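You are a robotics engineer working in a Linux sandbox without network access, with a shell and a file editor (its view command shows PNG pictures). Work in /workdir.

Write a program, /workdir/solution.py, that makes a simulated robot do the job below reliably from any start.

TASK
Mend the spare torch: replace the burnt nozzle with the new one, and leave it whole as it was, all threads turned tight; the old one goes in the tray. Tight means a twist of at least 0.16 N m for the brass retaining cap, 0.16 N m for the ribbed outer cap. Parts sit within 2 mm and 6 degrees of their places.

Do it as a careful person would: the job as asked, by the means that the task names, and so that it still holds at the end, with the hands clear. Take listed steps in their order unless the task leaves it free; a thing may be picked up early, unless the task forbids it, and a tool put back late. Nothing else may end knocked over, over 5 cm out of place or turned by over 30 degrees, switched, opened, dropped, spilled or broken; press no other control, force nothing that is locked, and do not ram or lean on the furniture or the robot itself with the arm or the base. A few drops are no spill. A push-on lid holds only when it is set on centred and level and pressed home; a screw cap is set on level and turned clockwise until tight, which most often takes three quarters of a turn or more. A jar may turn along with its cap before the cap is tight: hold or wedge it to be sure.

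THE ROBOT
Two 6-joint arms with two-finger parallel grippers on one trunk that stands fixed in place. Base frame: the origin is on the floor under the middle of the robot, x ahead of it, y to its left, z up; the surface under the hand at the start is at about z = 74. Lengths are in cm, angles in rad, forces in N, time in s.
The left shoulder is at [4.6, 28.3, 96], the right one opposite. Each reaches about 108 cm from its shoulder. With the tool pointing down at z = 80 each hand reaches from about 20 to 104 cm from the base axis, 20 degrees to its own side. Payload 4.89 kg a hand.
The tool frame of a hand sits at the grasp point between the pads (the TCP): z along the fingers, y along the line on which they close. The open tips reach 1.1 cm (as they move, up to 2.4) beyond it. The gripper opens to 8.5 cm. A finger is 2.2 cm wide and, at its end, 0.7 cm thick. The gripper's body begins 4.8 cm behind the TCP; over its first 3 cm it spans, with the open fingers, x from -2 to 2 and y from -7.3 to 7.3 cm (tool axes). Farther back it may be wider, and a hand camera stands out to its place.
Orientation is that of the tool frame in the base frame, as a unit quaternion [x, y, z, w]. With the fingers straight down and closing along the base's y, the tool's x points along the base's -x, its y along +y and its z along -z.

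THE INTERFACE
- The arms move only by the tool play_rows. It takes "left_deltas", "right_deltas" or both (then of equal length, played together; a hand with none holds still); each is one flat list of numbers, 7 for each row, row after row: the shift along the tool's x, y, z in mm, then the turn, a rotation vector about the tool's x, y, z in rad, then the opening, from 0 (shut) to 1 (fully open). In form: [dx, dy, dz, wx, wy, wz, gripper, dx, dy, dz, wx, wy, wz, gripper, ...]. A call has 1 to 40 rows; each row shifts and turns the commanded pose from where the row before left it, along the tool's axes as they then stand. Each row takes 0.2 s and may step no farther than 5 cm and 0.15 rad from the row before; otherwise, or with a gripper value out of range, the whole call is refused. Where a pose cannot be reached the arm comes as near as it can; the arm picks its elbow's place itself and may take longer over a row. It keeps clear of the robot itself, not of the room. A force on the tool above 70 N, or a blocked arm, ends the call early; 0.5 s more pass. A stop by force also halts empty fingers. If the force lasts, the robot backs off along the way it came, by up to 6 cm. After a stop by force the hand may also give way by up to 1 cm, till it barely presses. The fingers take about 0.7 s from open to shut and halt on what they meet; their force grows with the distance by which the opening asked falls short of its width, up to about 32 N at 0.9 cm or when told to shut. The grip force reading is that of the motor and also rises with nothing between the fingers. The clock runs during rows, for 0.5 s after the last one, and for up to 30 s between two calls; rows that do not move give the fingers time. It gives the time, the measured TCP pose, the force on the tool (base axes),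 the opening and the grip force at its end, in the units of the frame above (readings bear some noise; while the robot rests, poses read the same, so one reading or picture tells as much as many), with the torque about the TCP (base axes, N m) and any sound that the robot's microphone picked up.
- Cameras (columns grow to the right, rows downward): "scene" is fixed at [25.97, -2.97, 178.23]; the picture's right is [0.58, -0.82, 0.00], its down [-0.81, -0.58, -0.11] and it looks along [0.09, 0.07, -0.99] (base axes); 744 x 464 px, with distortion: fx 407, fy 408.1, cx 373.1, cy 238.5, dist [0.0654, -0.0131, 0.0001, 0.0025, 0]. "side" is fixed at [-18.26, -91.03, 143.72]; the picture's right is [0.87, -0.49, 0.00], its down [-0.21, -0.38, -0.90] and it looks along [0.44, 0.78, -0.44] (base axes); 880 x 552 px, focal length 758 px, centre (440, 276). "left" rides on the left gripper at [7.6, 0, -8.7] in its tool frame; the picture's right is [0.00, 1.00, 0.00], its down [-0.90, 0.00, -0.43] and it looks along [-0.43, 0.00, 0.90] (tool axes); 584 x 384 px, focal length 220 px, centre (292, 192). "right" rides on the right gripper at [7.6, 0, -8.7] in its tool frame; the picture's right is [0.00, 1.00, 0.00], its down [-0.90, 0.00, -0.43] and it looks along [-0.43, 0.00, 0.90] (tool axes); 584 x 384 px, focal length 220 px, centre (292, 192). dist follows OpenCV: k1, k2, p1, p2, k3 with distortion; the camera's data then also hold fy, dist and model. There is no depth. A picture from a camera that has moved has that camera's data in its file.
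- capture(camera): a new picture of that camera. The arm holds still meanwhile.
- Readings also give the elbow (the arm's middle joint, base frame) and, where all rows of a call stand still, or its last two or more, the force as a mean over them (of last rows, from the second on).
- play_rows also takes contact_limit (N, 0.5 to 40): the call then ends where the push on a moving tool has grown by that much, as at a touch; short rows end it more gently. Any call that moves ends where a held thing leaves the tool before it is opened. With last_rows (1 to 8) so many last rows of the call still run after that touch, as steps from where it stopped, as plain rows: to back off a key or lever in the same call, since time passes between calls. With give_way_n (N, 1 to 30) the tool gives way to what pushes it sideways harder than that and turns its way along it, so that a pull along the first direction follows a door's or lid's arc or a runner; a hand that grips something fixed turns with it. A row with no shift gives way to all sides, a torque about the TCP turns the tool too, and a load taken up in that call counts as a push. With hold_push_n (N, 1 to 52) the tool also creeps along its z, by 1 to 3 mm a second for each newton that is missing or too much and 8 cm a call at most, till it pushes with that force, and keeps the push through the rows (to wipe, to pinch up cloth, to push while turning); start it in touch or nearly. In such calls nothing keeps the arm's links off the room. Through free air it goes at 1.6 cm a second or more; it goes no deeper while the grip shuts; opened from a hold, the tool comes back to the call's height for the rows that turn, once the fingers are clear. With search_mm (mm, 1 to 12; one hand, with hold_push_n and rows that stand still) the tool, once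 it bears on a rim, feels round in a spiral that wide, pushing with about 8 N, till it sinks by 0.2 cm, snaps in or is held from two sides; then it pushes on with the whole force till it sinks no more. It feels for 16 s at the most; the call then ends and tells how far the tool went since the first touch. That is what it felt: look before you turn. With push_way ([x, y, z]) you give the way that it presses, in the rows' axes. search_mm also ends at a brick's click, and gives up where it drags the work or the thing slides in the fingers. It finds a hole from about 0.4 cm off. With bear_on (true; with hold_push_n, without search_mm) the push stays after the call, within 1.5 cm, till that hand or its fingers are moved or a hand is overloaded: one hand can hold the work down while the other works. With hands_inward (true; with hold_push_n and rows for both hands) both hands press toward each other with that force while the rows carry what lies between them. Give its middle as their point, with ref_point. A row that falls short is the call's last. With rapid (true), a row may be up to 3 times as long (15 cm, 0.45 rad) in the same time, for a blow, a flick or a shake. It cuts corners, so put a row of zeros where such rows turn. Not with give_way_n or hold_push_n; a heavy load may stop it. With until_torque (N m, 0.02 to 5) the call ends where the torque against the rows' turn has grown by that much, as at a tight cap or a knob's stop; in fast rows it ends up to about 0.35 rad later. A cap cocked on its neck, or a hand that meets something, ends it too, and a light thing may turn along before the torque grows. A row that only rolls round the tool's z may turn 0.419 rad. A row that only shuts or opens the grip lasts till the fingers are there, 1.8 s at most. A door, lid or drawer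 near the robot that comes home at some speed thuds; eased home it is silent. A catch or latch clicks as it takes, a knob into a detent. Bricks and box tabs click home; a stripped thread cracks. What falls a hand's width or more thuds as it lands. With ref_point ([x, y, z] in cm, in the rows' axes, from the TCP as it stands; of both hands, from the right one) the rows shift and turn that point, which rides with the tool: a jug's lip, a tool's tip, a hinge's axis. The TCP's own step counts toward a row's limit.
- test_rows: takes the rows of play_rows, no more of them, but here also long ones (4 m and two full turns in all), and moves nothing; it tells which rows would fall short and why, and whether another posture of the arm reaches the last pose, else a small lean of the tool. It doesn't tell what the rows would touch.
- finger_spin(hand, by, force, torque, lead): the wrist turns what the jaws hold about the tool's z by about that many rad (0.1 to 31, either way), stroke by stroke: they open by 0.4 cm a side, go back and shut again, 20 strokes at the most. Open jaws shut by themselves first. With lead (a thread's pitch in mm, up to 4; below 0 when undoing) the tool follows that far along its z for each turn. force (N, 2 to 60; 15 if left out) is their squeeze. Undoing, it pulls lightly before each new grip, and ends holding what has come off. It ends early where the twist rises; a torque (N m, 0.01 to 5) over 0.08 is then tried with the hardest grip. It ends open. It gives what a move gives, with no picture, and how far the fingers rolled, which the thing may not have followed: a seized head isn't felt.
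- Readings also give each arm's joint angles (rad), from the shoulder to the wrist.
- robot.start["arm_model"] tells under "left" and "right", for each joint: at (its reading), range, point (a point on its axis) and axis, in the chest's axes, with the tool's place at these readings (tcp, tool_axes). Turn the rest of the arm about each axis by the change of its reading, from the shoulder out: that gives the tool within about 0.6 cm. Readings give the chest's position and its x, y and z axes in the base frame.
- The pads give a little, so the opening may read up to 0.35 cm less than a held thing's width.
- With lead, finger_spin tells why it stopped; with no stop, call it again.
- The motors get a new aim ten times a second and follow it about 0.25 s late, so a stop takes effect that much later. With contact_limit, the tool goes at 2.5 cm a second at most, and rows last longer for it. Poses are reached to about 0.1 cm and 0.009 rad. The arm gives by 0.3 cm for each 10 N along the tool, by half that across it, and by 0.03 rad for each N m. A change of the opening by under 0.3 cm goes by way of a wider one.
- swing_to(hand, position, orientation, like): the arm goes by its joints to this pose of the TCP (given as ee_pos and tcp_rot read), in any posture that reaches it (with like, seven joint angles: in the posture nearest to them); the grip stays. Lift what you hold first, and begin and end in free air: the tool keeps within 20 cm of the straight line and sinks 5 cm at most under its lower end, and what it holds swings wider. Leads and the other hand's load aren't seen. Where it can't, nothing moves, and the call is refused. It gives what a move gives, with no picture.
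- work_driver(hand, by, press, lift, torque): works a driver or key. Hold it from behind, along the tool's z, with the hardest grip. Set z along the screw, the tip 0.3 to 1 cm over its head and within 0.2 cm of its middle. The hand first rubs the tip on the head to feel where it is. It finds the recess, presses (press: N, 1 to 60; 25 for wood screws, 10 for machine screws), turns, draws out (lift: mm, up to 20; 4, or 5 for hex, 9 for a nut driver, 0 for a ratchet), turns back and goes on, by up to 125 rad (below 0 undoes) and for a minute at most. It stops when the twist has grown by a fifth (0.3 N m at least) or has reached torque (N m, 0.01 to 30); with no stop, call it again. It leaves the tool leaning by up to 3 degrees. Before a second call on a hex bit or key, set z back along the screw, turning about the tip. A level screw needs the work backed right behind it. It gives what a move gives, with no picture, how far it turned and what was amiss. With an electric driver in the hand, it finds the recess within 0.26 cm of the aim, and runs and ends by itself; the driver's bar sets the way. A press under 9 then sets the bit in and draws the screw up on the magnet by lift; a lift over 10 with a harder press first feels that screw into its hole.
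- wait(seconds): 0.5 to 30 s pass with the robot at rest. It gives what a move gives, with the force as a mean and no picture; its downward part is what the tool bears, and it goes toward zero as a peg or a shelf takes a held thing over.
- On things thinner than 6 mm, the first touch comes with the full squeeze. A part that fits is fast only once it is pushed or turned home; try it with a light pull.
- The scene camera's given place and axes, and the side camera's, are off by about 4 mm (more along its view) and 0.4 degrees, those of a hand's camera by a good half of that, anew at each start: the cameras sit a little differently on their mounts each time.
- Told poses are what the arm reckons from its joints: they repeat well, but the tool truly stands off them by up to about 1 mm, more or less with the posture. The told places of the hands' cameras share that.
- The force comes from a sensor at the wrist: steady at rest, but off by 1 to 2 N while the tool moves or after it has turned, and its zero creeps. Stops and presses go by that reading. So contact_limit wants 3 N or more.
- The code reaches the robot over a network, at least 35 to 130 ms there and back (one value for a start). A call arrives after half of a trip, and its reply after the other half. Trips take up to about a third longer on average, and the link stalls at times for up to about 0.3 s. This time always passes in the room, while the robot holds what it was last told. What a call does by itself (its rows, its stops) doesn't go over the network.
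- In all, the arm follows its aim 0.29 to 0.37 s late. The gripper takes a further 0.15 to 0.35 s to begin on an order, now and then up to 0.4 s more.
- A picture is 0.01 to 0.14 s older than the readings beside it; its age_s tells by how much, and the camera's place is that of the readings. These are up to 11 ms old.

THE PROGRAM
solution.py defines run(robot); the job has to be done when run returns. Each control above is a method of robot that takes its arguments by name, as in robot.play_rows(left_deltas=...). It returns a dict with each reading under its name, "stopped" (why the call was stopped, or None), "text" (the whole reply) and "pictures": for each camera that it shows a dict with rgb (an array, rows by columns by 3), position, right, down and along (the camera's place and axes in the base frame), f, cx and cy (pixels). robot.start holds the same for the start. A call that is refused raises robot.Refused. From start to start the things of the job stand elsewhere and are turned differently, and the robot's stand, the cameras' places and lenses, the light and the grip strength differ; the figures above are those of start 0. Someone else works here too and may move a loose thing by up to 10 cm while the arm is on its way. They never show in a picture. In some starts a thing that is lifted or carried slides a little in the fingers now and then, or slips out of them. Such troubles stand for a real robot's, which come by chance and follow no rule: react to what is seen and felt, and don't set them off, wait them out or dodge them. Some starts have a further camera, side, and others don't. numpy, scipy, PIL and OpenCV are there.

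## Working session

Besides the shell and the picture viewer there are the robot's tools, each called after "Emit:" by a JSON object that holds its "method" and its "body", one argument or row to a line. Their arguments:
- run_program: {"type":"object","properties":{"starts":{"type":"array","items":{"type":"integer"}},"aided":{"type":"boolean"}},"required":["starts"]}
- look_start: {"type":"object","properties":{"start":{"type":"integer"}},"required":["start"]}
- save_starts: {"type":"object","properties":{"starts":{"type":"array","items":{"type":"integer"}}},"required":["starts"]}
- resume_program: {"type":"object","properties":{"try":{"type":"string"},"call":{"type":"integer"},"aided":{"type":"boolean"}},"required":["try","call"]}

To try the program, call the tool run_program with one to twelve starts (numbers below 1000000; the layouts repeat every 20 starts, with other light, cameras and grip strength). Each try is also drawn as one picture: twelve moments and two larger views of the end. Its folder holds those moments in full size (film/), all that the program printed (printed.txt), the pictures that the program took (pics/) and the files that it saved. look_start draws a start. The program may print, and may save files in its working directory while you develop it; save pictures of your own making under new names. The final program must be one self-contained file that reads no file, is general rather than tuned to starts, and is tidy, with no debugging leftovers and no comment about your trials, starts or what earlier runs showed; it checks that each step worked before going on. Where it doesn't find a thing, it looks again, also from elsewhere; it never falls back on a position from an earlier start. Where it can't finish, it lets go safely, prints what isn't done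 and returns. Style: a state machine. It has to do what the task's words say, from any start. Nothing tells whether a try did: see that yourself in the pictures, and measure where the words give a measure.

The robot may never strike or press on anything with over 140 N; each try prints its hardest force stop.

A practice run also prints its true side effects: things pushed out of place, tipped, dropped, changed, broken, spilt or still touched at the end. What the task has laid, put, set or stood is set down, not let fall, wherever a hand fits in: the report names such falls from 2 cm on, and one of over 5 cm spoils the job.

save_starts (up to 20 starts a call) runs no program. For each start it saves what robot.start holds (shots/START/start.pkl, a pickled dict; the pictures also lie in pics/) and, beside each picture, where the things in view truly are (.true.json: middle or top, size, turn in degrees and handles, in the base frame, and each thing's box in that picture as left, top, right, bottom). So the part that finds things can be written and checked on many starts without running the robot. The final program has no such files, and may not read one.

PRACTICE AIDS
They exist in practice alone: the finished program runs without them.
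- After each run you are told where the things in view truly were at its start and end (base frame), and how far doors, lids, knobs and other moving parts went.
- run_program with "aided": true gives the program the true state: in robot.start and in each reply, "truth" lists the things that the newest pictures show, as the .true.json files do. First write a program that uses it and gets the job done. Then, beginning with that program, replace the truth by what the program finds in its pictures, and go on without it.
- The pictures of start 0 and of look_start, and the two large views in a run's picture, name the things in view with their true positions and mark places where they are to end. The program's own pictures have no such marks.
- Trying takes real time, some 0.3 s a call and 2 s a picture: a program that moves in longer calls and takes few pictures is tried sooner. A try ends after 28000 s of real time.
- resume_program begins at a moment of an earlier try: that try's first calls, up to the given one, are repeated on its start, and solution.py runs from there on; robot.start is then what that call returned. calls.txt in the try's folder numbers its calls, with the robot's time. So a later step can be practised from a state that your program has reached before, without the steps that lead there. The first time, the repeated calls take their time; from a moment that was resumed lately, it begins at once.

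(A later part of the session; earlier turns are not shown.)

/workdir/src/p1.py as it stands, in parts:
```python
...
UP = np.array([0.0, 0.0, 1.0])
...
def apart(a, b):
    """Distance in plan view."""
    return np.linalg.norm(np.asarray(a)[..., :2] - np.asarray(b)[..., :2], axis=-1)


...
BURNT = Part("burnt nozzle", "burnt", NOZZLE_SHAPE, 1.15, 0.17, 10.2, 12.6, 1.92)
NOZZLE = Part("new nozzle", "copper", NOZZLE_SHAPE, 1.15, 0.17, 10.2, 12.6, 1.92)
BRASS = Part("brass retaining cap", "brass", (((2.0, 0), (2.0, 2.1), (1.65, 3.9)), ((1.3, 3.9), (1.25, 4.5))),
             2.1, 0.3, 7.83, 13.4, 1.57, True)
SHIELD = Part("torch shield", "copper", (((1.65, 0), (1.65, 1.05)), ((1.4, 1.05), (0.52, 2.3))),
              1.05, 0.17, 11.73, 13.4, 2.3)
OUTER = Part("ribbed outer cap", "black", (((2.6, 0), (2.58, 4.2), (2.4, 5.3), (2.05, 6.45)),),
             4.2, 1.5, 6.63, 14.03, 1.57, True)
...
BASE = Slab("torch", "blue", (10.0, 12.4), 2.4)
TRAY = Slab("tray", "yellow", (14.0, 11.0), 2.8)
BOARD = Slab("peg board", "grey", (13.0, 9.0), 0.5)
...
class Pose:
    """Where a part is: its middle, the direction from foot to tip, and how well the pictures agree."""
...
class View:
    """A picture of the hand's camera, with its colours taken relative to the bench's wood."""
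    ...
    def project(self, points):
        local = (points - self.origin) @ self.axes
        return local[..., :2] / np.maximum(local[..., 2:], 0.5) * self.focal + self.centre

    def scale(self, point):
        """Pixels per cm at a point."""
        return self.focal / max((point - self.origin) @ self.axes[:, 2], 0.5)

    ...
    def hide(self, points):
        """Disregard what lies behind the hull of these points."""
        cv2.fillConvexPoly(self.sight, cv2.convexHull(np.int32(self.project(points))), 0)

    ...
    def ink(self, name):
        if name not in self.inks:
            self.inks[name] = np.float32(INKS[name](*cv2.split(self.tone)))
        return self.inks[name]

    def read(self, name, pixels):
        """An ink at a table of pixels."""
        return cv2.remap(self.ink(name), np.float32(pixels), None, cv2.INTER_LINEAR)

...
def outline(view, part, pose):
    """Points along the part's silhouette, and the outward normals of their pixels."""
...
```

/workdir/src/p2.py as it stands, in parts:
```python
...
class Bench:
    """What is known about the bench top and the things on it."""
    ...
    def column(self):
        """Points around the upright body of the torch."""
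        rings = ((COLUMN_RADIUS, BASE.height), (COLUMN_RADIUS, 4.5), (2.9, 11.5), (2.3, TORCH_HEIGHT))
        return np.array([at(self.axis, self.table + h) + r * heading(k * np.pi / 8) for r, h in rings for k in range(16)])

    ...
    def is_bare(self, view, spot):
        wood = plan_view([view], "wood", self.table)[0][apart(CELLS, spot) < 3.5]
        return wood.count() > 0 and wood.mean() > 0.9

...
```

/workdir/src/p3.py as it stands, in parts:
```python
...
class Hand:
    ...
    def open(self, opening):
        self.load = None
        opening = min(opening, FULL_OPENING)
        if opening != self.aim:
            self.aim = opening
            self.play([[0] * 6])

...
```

Emit:
{"method": "run_program", "body": {
  "starts": [4,2,9,14],
  "aided": true
}}

```text
start 4: the program ran to its end; ended at 541 s after 405 calls; force stops 0; side effects: none; picture: runs/015_start4/film.png
truly, at the start (base frame, cm): new nozzle middle [41.3, 11.0, 76.1], turned 148.0 degrees; torch shield middle [48.0, -10.0, 86.9], turned -90.0 degrees; ribbed outer cap middle [48.0, -10.0, 83.9], turned -90.0 degrees; tip tray top [42.1, -28.6, 74.4], turned -65.0 degrees; nozzle peg board middle [42.3, 11.3, 75.0], turned -86.0 degrees; torch leaflet middle [71.8, -11.4, 87.3], turned -74.0 degrees; tray middle [42.1, -28.6, 75.4], turned -65.0 degrees; black rest button middle [62.4, -58.8, 76.3], turned -90.0 degrees; spare torch head middle [48.0, -10.0, 79.6], turned -90.0 degrees; blue heel post middle [67.8, -58.8, 76.7], turned -90.0 degrees
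truly, at the end (base frame, cm): new nozzle middle [48.0, -10.0, 85.8], turned -144.0 degrees; torch shield middle [36.4, -9.6, 75.1], turned -91.0 degrees; brass retaining cap middle [48.0, -10.0, 84.1], turned -50.0 degrees; ribbed outer cap middle [37.6, -0.4, 77.2], turned -52.0 degrees; burnt nozzle middle [42.1, -28.6, 76.0], turned -104.0 degrees; tip tray top [42.1, -28.6, 74.4], turned -65.0 degrees; tray middle [42.1, -28.6, 75.4], turned -65.0 degrees; torch leaflet middle [71.8, -11.4, 87.3], turned -74.0 degrees; spare torch head middle [48.0, -10.0, 79.6], turned -90.0 degrees; black rest button middle [62.4, -58.8, 76.3], turned -90.0 degrees; blue heel post middle [67.8, -58.8, 76.7], turned -90.0 degrees

start 2: the program ran to its end; ended at 628 s after 385 calls; force stops 0; side effects: none; picture: runs/015_start2/film.png
truly, at the start (base frame, cm): new nozzle middle [44.7, 8.3, 75.6], turned -55.0 degrees; torch shield middle [38.0, -5.0, 86.9], turned -90.0 degrees; ribbed outer cap middle [38.0, -5.0, 83.9], turned -90.0 degrees; tip tray top [40.5, -25.3, 74.4], turned -82.0 degrees; torch leaflet middle [65.4, 1.4, 87.3], turned -77.0 degrees; tray middle [40.5, -25.3, 75.4], turned -82.0 degrees; black rest button middle [52.4, -53.8, 76.3], turned -90.0 degrees; blue heel post middle [57.8, -53.8, 76.7], turned -90.0 degrees; brass locating pin middle [52.4, -59.2, 77.0], turned -90.0 degrees; red guide post middle [68.6, -53.8, 78.3], turned -90.0 degrees; black rest button middle [57.8, -59.2, 76.3], turned -90.0 degrees; nozzle peg board middle [37.0, 12.9, 75.0], turned -91.0 degrees; blue heel post middle [63.2, -59.2, 76.7], turned -90.0 degrees; post rack middle [60.5, -59.2, 74.9], turned -90.0 degrees; black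 rest button middle [52.4, -64.6, 76.3], turned -90.0 degrees; brass locating pin middle [57.8, -64.6, 77.0], turned -90.0 degrees
truly, at the end (base frame, cm): new nozzle middle [38.1, -4.9, 85.8], turned -71.0 degrees; torch shield middle [38.0, -4.9, 86.9], turned -89.0 degrees; ribbed outer cap middle [38.0, -5.0, 83.9], turned -45.0 degrees; burnt nozzle middle [40.6, -25.3, 76.0], turned -99.0 degrees; tip tray top [40.5, -25.3, 74.4], turned -82.0 degrees; tray middle [40.5, -25.3, 75.4], turned -82.0 degrees; black rest button middle [52.4, -53.8, 76.3], turned -90.0 degrees; blue heel post middle [57.8, -53.8, 76.7], turned -90.0 degrees; brass locating pin middle [52.4, -59.2, 77.0], turned -90.0 degrees; spare torch head middle [38.0, -5.0, 79.6], turned -90.0 degrees; black rest button middle [57.8, -59.2, 76.3], turned -90.0 degrees; black rest button middle [52.4, -64.6, 76.3], turned -90.0 degrees; red guide post middle [68.6, -53.8, 78.3], turned -90.0 degrees; post rack middle [60.5, -59.2, 74.9], turned -90.0 degrees

start 9: the program ran to its end; ended at 595 s after 433 calls; force stops 0; side effects: none; picture: runs/015_start9/film.png
truly, at the start (base frame, cm): new nozzle middle [31.5, 15.2, 75.6], turned -33.0 degrees; torch shield middle [43.0, -5.0, 86.9], turned -90.0 degrees; ribbed outer cap middle [43.0, -5.0, 83.9], turned -90.0 degrees; tip tray top [45.2, -28.9, 74.4], turned -89.0 degrees; torch leaflet middle [64.4, 2.9, 87.3], turned -92.0 degrees; nozzle peg board middle [42.6, 13.1, 75.0], turned -117.0 degrees; tray middle [45.2, -28.9, 75.4], turned -89.0 degrees; black rest button middle [57.4, -53.8, 76.3], turned -90.0 degrees; blue heel post middle [62.8, -53.8, 76.7], turned -90.0 degrees; spare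 torch head middle [43.0, -5.0, 79.6], turned -90.0 degrees
truly, at the end (base frame, cm): new nozzle middle [43.0, -5.0, 85.8], turned -48.0 degrees; torch shield middle [32.7, 5.2, 75.1], turned -88.0 degrees; brass retaining cap middle [43.0, -5.0, 84.1], turned -50.0 degrees; ribbed outer cap middle [34.4, -16.9, 77.2], turned -67.0 degrees; burnt nozzle middle [45.3, -29.1, 76.0], turned -98.0 degrees; tip tray top [45.2, -28.9, 74.4], turned -89.0 degrees; spare torch head middle [43.0, -5.0, 79.6], turned -90.0 degrees; nozzle peg board middle [42.6, 13.1, 75.0], turned -117.0 degrees; torch leaflet middle [64.4, 2.9, 87.3], turned -92.0 degrees; tray middle [45.2, -28.9, 75.4], turned -89.0 degrees

start 14: the program ran to its end; ended at 476 s after 322 calls; force stops 0; side effects: none; picture: runs/015_start14/film.png
truly, at the start (base frame, cm): new nozzle middle [41.7, 24.3, 76.1], turned -158.0 degrees; torch shield middle [38.0, 0.0, 86.9], turned -90.0 degrees; ribbed outer cap middle [38.0, 0.0, 83.9], turned -90.0 degrees; tip tray top [31.6, -26.2, 74.4], turned -111.0 degrees; torch leaflet middle [61.9, -1.9, 87.3], turned -74.0 degrees; spare torch head middle [38.0, 0.0, 79.6], turned -90.0 degrees; tray middle [31.6, -26.2, 75.4], turned -111.0 degrees; nozzle peg board middle [38.4, 27.2, 75.0], turned -92.0 degrees; black rest button middle [52.4, -48.8, 76.3], turned -90.0 degrees; blue heel post middle [57.8, -48.8, 76.7], turned -90.0 degrees; red guide post middle [68.6, -48.8, 78.3], turned -90.0 degrees
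truly, at the end (base frame, cm): new nozzle middle [31.8, 12.8, 75.6], turned 111.0 degrees; torch shield middle [31.6, -12.9, 75.1], turned -99.0 degrees; brass retaining cap middle [39.7, 13.2, 76.2], turned -35.0 degrees; ribbed outer cap middle [40.8, -12.4, 77.2], turned 144.0 degrees; burnt nozzle middle [37.9, 0.0, 85.8], turned -85.0 degrees; tip tray top [31.6, -26.2, 74.4], turned -111.0 degrees; blue heel post middle [57.8, -48.8, 76.7], turned -90.0 degrees; black rest button middle [52.4, -48.8, 76.3], turned -90.0 degrees; red guide post middle [68.6, -48.8, 78.3], turned -90.0 degrees; brass locating pin middle [52.4, -54.2, 77.0], turned -90.0 degrees; torch leaflet middle [61.9, -1.9, 87.3], turned -74.0 degrees; black rest button middle [57.8, -54.2, 76.3], turned -90.0 degrees; blue heel post middle [63.2, -54.2, 76.7], turned -90.0 degrees; tray middle [31.6, -26.2, 75.4], turned -111.0 degrees; post rack middle [60.5, -54.2, 74.9], turned -90.0 degrees; black rest button middle [52.4, -59.6, 76.3], turned -90.0 degrees
```

```bash
cd /workdir; cat > dev/s.sh <<'E'
#!/bin/bash
# short log
for r in "$@"; do echo "--- $r"; grep -v "^        \.\|find_slab\|fit_mount n=4\|is_bare.*True\|^ *$\|Not done" runs/$r/printed.txt | sed 's/ \+/ /g' | cut -c1-170; done
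E
chmod +x dev/s.sh; dev/s.sh 015_start4 015_start2 015_start14; dev/s.sh 015_start9 | tail -28
```

```text
--- 015_start4
== survey [] t=0.0 call 0
== measure_torch [] t=14.6 call 11
 feel_tip 87.98 excess -0.13
 fit_mount n=9 tip [ 47.99 -10.08 88. ] mount [-0.18 0.16 0.12] [0.73 0.19 0.31] err 0.15
== find [new nozzle] t=50.5 call 44
 fit_part new nozzle: [41.29 10.88 76.13] tilt 70 head -174 match 0.82 | true [41.3 11. 76.1] t71
 fit_part torch shield: [41.98 10.72 76.12] tilt 89 head -65 match 0.71 | true [ 48. -10. 86.9] t0
== stand_up [new nozzle] t=56.4 call 50
 look_again [41.32 10.88 76.13] tilt 70 head -174 match 0.82 shift [ 0.03 -0. 0. ] | true [41.3 11. 76.1] t71
The new nozzle is not in the fingers as it should be.
== recover [new nozzle] t=77.3 call 61
== find [new nozzle] t=80.1 call 63
 fit_part new nozzle: [ 31.22 -15.68 75.55] tilt 0 head 0 match 0.87 | true [ 31.2 -15.5 75.6] t0
 fit_part torch shield: [ 31.34 -15.59 74.55] tilt 86 head 35 match 0.00 | true [ 48. -10. 86.9] t0
== take_off [ribbed outer cap] t=97.3 call 79
== put_aside [ribbed outer cap] t=154.4 call 108
 look_again [37.55 -0.49 77.17] tilt 0 head 0 match 0.81 shift [-0.05 -0.09 0. ] | true [37.6 -0.4 77.2] t0
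== take_off [torch shield] t=164.3 call 117
== put_aside [torch shield] t=181.9 call 131
 look_again [36.36 -9.65 75.1 ] tilt 0 head 0 match 0.94 shift [-0.04 -0.05 0. ] | true [36.4 -9.6 75.1] t0
== take_off [brass retaining cap] t=191.7 call 140
== put_aside [brass retaining cap] t=247.2 call 169
 look_again [47.97 1.53 76.2 ] tilt 0 head 0 match 0.88 shift [-0.03 -0.07 0. ] | true [48. 1.6 76.2] t0
== take_off [burnt nozzle] t=257.2 call 178
== put_in_tray [burnt nozzle] t=275.2 call 192
== find [burnt nozzle] t=287.2 call 201
 fit_part burnt nozzle: [ 42.13 -28.75 76.05] tilt 0 head 0 match 0.78 | true [ 42.1 -28.6 76. ] t0
 fit_part new nozzle: [ 42.12 -28.78 75.55] tilt 0 head 0 match 0.03 | true [ 31.2 -15.5 75.6] t0
== find [new nozzle] t=294.4 call 209
 fit_part new nozzle: [ 31.24 -15.66 75.55] tilt 0 head 0 match 0.88 | true [ 31.2 -15.5 75.6] t0
 fit_part torch shield: [ 31.33 -15.6 74.68] tilt 85 head 28 match 0.00 | true [36.4 -9.6 75.1] t0
== pick_up [new nozzle] t=300.7 call 215
 look_again [ 31.22 -15.66 75.55] tilt 0 head 0 match 0.93 shift [-0.02 -0. 0. ] | true [ 31.2 -15.5 75.6] t0
== put_on [new nozzle] t=313.6 call 224
== settle [new nozzle] t=326.0 call 233
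 feel_tip 87.36 excess 0.01
== find [brass retaining cap] t=335.0 call 240
 fit_part brass retaining cap: [47.98 1.53 76.2 ] tilt 0 head 0 match 0.74 | true [48. 1.6 76.2] t0
== pick_up [brass retaining cap] t=341.4 call 247
 look_again [47.92 1.54 76.2 ] tilt 0 head 0 match 0.89 shift [-0.05 0.01 0. ] | true [48. 1.6 76.2] t0
== put_on [brass retaining cap] t=354.6 call 256
== tighten [brass retaining cap] t=368.1 call 265
The brass retaining cap took 3.02 turns and a twist of 0.29 N m.
== find [torch shield] t=453.5 call 324
 fit_part torch shield: [36.47 -9.66 74.67] tilt 0 head 0 match 0.00 | true [36.4 -9.6 75.1] t0
 fit_part new nozzle: [35.95 -9.56 74.39] tilt 151 head 175 match 0.00 | true [ 48. -10. 85.8] t0
== find [torch shield] t=459.5 call 331
 fit_part torch shield: [36.49 -9.66 74.61] tilt 0 head 0 match 0.00 | true [36.4 -9.6 75.1] t0
 fit_part new nozzle: [35.96 -9.53 74.34] tilt 152 head 173 match 0.00 | true [ 48. -10. 85.8] t0
A move failed: there is no room to look
== recover [torch shield] t=478.7 call 348
== find [torch shield] t=481.4 call 350
A move failed: the arm falls short
== recover [torch shield] t=485.7 call 354
== find [torch shield] t=487.1 call 355
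A move failed: the arm falls short
== recover [torch shield] t=491.0 call 359
== find [torch shield] t=492.4 call 360
A move failed: the arm falls short
== recover [torch shield] t=496.3 call 364
== find [torch shield] t=497.7 call 365
A move failed: the arm falls short
== recover [torch shield] t=501.6 call 369
== find [torch shield] t=503.0 call 370
 fit_part torch shield: [36.47 -9.66 74.64] tilt 0 head 0 match 0.00 | true [36.4 -9.6 75.1] t0
 fit_part new nozzle: [35.94 -9.63 74.32] tilt 153 head -174 match 0.00 | true [ 48. -10. 85.8] t0
A move failed: there is no room to look
== recover [torch shield] t=521.8 call 388
== find [torch shield] t=524.5 call 390
A move failed: the arm falls short
== recover [torch shield] t=528.9 call 394
== find [torch shield] t=530.4 call 395
A move failed: the arm falls short
== recover [torch shield] t=534.2 call 399
== find [torch shield] t=535.6 call 400
A move failed: the arm falls short
Stopped: no headway in RECOVER.
END {'new nozzle': ([48.0, -10.0, 85.8], 0), 'torch shield': ([36.4, -9.6, 75.1], 0), 'ribbed outer cap': ([37.6, -0.4, 77.2], 0), 'burnt nozzle': ([42.1, -28.6, 76.0], 0
--- 015_start2
== survey [] t=0.0 call 0
== measure_torch [] t=16.2 call 11
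 feel_tip 87.99 excess 0.10
 fit_mount n=9 tip [38.11 -4.9 87.98] mount [ 0.01 -0.07 -0.18] [ 0.01 -0.19 0.21] err 0.20
== find [new nozzle] t=57.8 call 44
 fit_part new nozzle: [44.85 8.47 75.56] tilt 0 head 0 match 0.87 | true [44.7 8.3 75.6] t0
 fit_part torch shield: [45.03 8.48 74.33] tilt 81 head -9 match 0.00 | true [38. -5. 86.9] t0
== take_off [ribbed outer cap] t=64.0 call 50
== put_aside [ribbed outer cap] t=128.9 call 80
 look_again [49.72 -0.67 77.18] tilt 0 head 0 match 0.82 shift [0.12 0.13 0. ] | true [49.7 -0.8 77.2] t0
== take_off [torch shield] t=141.2 call 90
== put_aside [torch shield] t=160.9 call 104
 look_again [38.89 24.09 75.11] tilt 0 head 0 match 0.96 shift [0.09 0.09 0. ] | true [38.8 24. 75.1] t0
== take_off [brass retaining cap] t=173.2 call 113
== put_aside [brass retaining cap] t=235.4 call 141
 look_again [ 30.89 -16.02 76.21] tilt 0 head 0 match 0.87 shift [ 0.09 -0.02 0. ] | true [ 30.8 -16.1 76.2] t0
== take_off [burnt nozzle] t=246.6 call 150
== put_in_tray [burnt nozzle] t=267.3 call 164
== find [burnt nozzle] t=281.0 call 173
 fit_part burnt nozzle: [ 40.75 -25.16 76.06] tilt 0 head 0 match 0.77 | true [ 40.6 -25.3 76. ] t0
 fit_part new nozzle: [ 40.93 -25.08 75.56] tilt 0 head 0 match 0.02 | true [44.7 8.3 75.6] t0
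== find [new nozzle] t=289.4 call 181
 fit_part new nozzle: [44.84 8.48 75.56] tilt 0 head 0 match 0.87 | true [44.7 8.3 75.6] t0
 fit_part torch shield: [45.01 8.5 74.36] tilt 83 head -8 match 0.00 | true [38.8 24. 75.1] t0
== pick_up [new nozzle] t=297.7 call 187
 look_again [44.83 8.45 75.56] tilt 0 head 0 match 0.93 shift [-0.01 -0.04 0. ] | true [44.7 8.3 75.6] t0
== put_on [new nozzle] t=312.2 call 196
== settle [new nozzle] t=326.5 call 205
 feel_tip 87.31 excess -0.05
== find [brass retaining cap] t=337.2 call 212
 fit_part brass retaining cap: [ 30.91 -16.04 76.21] tilt 0 head 0 match 0.79 | true [ 30.8 -16.1 76.2] t0
== pick_up [brass retaining cap] t=344.8 call 219
 look_again [ 30.9 -16.03 76.21] tilt 0 head 0 match 0.88 shift [-0.01 0.01 0. ] | true [ 30.8 -16.1 76.2] t0
== put_on [brass retaining cap] t=359.4 call 228
== tighten [brass retaining cap] t=374.4 call 237
The brass retaining cap took 3.06 turns and a twist of 0.28 N m.
== find [torch shield] t=459.2 call 283
 fit_part torch shield: [38.93 24.08 75.11] tilt 0 head 0 match 0.90 | true [38.8 24. 75.1] t0
 fit_part new nozzle: [38.51 23.93 74.26] tilt 155 head -151 match 0.00 | true [38.1 -5. 85.8] t0
== pick_up [torch shield] t=467.3 call 290
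 look_again [38.9 24.07 75.11] tilt 0 head 0 match 0.95 shift [-0.03 -0.01 0. ] | true [38.8 24. 75.1] t0
== put_on [torch shield] t=482.1 call 299
 !! moved torch shield [38.0, -4.9, 87.3] -> [38.0, -4.9, 86.9] tilt 0
== settle [torch shield] t=495.1 call 307
 feel_tip 87.97 excess -0.02
== find [ribbed outer cap] t=505.6 call 314
 fit_part ribbed outer cap: [49.78 -0.76 77.18] tilt 0 head 0 match 0.79 | true [49.7 -0.8 77.2] t0
== pick_up [ribbed outer cap] t=513.0 call 321
 look_again [49.71 -0.68 77.18] tilt 0 head 0 match 0.82 shift [-0.07 0.08 0. ] | true [49.7 -0.8 77.2] t0
== put_on [ribbed outer cap] t=528.1 call 330
 !! moved ribbed outer cap [38.1, -5.0, 84.8] -> [38.0, -5.0, 84.3] tilt 0
== tighten [ribbed outer cap] t=545.1 call 340
The ribbed outer cap took 2.99 turns and a twist of 0.29 N m.
== find [burnt nozzle] t=617.6 call 377
 fit_part burnt nozzle: [ 40.63 -25.03 75.78] tilt 13 head 134 match 0.80 | true [ 40.6 -25.3 76. ] t0
 fit_part new nozzle: [ 40.86 -25.26 74.98] tilt 0 head 0 match 0.00 | true [38.1 -4.9 85.8] t0
The torch has its new nozzle and is closed tight; the burnt nozzle is in the tray.
END {'new nozzle': ([38.1, -4.9, 85.8], 0), 'torch shield': ([38.0, -4.9, 86.9], 0), 'ribbed outer cap': ([38.0, -5.0, 83.9], 0), 'burnt nozzle': ([40.6, -25.3, 76.0], 0)
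--- 015_start14
== survey [] t=0.0 call 0
== measure_torch [] t=15.3 call 11
 feel_tip 87.97 excess -0.10
 fit_mount n=9 tip [38.05 0.12 87.98] mount [-0.03 -0.01 -0.01] [0.59 0.11 0.23] err 0.14
== find [new nozzle] t=53.3 call 44
 fit_part new nozzle: [41.72 24.29 75.73] tilt 10 head -117 match 0.76 | true [41.7 24.3 76.1] t0
 fit_part torch shield: [41.74 24.81 74.05] tilt 80 head 132 match 0.00 | true [38. 0. 86.9] t0
== stand_up [new nozzle] t=59.5 call 50
 look_again [41.72 24.44 75.73] tilt 10 head -117 match 0.89 shift [-0. 0.14 0. ] | true [41.7 24.3 76.1] t0
 !! moved new nozzle [32.1, 12.7, 75.8] -> [31.8, 12.8, 75.6] tilt 0
== find [new nozzle] t=90.4 call 68
 fit_part new nozzle: [31.86 13.02 75.54] tilt 0 head 0 match 0.87 | true [31.8 12.8 75.6] t0
 fit_part torch shield: [32.06 12.85 74.3 ] tilt 84 head -56 match 0.00 | true [38. 0. 86.9] t0
== take_off [ribbed outer cap] t=96.6 call 75
The ribbed outer cap is not in the fingers as it should be.
== recover [ribbed outer cap] t=157.6 call 104
== find [ribbed outer cap] t=162.1 call 107
== probe_torch [ribbed outer cap] t=190.7 call 129
== take_off [ribbed outer cap] t=214.4 call 144
== take_off [ribbed outer cap] t=239.6 call 161
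== put_aside [ribbed outer cap] t=269.8 call 178
 look_again [ 40.86 -12.21 77.16] tilt 0 head 0 match 0.83 shift [0.06 0.19 0. ] | true [ 40.8 -12.4 77.2] t0
== take_off [torch shield] t=280.4 call 187
== put_aside [torch shield] t=299.1 call 201
 look_again [ 31.61 -12.7 75.09] tilt 0 head 0 match 0.95 shift [0.01 0.1 0. ] | true [ 31.6 -12.9 75.1] t0
== take_off [brass retaining cap] t=309.8 call 210
== put_aside [brass retaining cap] t=367.6 call 239
 look_again [39.73 13.29 76.19] tilt 0 head 0 match 0.92 shift [0.13 0.09 0. ] | true [39.7 13.2 76.2] t0
== take_off [burnt nozzle] t=378.1 call 248
The burnt nozzle is not in the fingers as it should be.
== recover [burnt nozzle] t=396.5 call 261
== find [burnt nozzle] t=399.0 call 263
A move failed: there is no room to look
== recover [burnt nozzle] t=415.8 call 275
== find [burnt nozzle] t=419.1 call 277
A move failed: the arm falls short
== recover [burnt nozzle] t=423.9 call 281
== find [burnt nozzle] t=425.7 call 282
A move failed: the arm falls short
== recover [burnt nozzle] t=430.1 call 286
== find [burnt nozzle] t=431.6 call 287
A move failed: the arm falls short
== recover [burnt nozzle] t=436.1 call 291
== find [burnt nozzle] t=438.0 call 292
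A move failed: the arm falls short
== recover [burnt nozzle] t=442.5 call 296
== find [burnt nozzle] t=444.2 call 297
A move failed: there is no room to look
== recover [burnt nozzle] t=458.9 call 308
== find [burnt nozzle] t=461.9 call 310
A move failed: the arm falls short
== recover [burnt nozzle] t=466.7 call 314
== find [burnt nozzle] t=468.2 call 315
A move failed: the arm falls short
Stopped: no headway in RECOVER.
Could not stand clear: Blocked('the arm falls short')
END {'new nozzle': ([31.8, 12.8, 75.6], 0), 'torch shield': ([31.6, -12.9, 75.1], 0), 'ribbed outer cap': ([40.8, -12.4, 77.2], 0), 'burnt nozzle': ([37.9, 0.0, 85.8], 0)
A move failed: there is no room to look
== recover [torch shield] t=484.7 call 342
== find [torch shield] t=488.4 call 344
 fit_part torch shield: [32.85 5.12 74.67] tilt 0 head 0 match 0.00 | true [32.7 5.2 75.1] t0
 fit_part new nozzle: [32.31 5.03 74.41] tilt 151 head -164 match 0.00 | true [43. -5. 85.8] t0
A move failed: there is no room to look
== recover [torch shield] t=506.0 call 360
== find [torch shield] t=509.9 call 362
 fit_part torch shield: [32.84 5.11 74.66] tilt 0 head 0 match 0.00 | true [32.7 5.2 75.1] t0
 fit_part new nozzle: [32.3 5.04 74.42] tilt 151 head -167 match 0.00 | true [43. -5. 85.8] t0
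A move failed: there is no room to look
== recover [torch shield] t=527.4 call 378
== find [torch shield] t=531.0 call 380
 fit_part torch shield: [32.85 5.11 74.72] tilt 0 head 0 match 0.00 | true [32.7 5.2 75.1] t0
 fit_part new nozzle: [32.32 5.02 74.5 ] tilt 150 head -166 match 0.00 | true [43. -5. 85.8] t0
A move failed: there is no room to look
== recover [torch shield] t=548.6 call 396
== find [torch shield] t=552.3 call 398
 fit_part torch shield: [32.85 5.1 74.68] tilt 0 head 0 match 0.00 | true [32.7 5.2 75.1] t0
 fit_part new nozzle: [32.32 5.01 74.43] tilt 151 head -164 match 0.00 | true [43. -5. 85.8] t0
A move failed: there is no room to look
== recover [torch shield] t=569.9 call 414
== find [torch shield] t=573.7 call 416
 fit_part torch shield: [32.4 5. 74.89] tilt 40 head -169 match 0.00 | true [32.7 5.2 75.1] t0
 fit_part new nozzle: [32.34 5.06 74.45] tilt 150 head -166 match 0.00 | true [43. -5. 85.8] t0
A move failed: there is no room to look
Stopped: no headway in RECOVER.
END {'new nozzle': ([43.0, -5.0, 85.8], 0), 'torch shield': ([32.7, 5.2, 75.1], 0), 'ribbed outer cap': ([34.4, -16.9, 77.2], 0), 'burnt nozzle': ([45.3, -29.1, 76.0], 0)
```

```bash
cd /workdir && cat > dev/lib.py <<'E'
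import pickle,time,glob,sys
exec(''.join(open(f'/workdir/src/p{k}.py').read() for k in (1,2,3,4)))
np.set_printoptions(precision=2,suppress=True,linewidth=200)
PARTS={p.name:p for p in (BURNT,NOZZLE,BRASS,SHIELD,OUTER)}
def tile(v,part,pose,size=190,ink=False):
    u=v.project(pose.middle); k=size/((part.width+part.height)*1.1*v.scale(pose.middle))
    M=np.array([[k,0,size/2-k*u[0]],[0,k,size/2-k*u[1]]])
    src=np.ascontiguousarray(v.picture['rgb'][...,::-1]) if not ink else np.dstack([np.uint8(v.ink(part.ink)*255)]*2+[np.uint8(np.maximum(v.ink(part.ink),0.4*(1-v.sight))*255)])
    im=cv2.warpAffine(src,M,(size,size),flags=cv2.INTER_CUBIC)
    P,N=outline(v,part,pose)
    for q in v.project(P): cv2.circle(im,tuple(np.round(M@[*q,1]).astype(int)),1,(255,255,0),-1)
    return im
def sheet(ims,cols,f='pics/m1.png'):
    ims=list(ims)
    while len(ims)%cols: ims.append(np.zeros_like(ims[0]))
    cv2.imwrite(f,np.vstack([np.hstack(ims[k:k+cols]) for k in range(0,len(ims),cols)]))
def load(r): return pickle.load(open(f'/workdir/runs/{r}/db.pkl','rb'))
def bench_of(d):
    B=Bench(); B.table=d['table']; B.slabs={s:d['slabs'][s.name] for s in (BASE,TRAY,BOARD) if s.name in d['slabs']}; return B
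def view_of(d,hide=True):
    v=View(d['pic'],d['open'],d['mount'],d['wood'])
    if hide: v.hide(bench_of(d).column())
    return v
def triples(r):
    DB=load(r); i=0
    while i<len(DB)-2:
        ds=DB[i:i+3]
        if all(d['tag'].startswith('find') and d['p'][2]<97 and d['tag']==ds[0]['tag'] for d in ds):
            part=PARTS[ds[0]['tag'][5:]]; t=ds[2]['truth'].get(part.name); B=bench_of(ds[2])
            if t and apart(t['centre'],ds[0]['p'])<9 and t['centre'][2]<82:
                off=np.r_[B.axis-ds[2]['truth']['spare torch head']['centre'][:2],B.table-74]
                yield i,part,[view_of(d) for d in ds],np.array(t['centre'])+off,t['tilt'],B
            i+=3
        else: i+=1
E
cat > dev/t3.py <<'E'
exec(open('dev/lib.py').read())
ims=[]
for r,names in (('015_start4',('torch shield','burnt nozzle')),('015_start9',('torch shield',)),('015_start14',('new nozzle',)),('015_start2',('ribbed outer cap','brass retaining cap','burnt nozzle'))):
    seen=set()
    for i,part,V,c,tilt,B in triples(r):
        if part.name in names and part not in seen:
            seen.add(part); po=Pose(c,UP)
            ims+=[tile(v,part,po) for v in V]+[tile(v,part,po,ink=True) for v in V]
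sheet(ims,6)
E
python dev/t3.py
```

```text
(no output)
```

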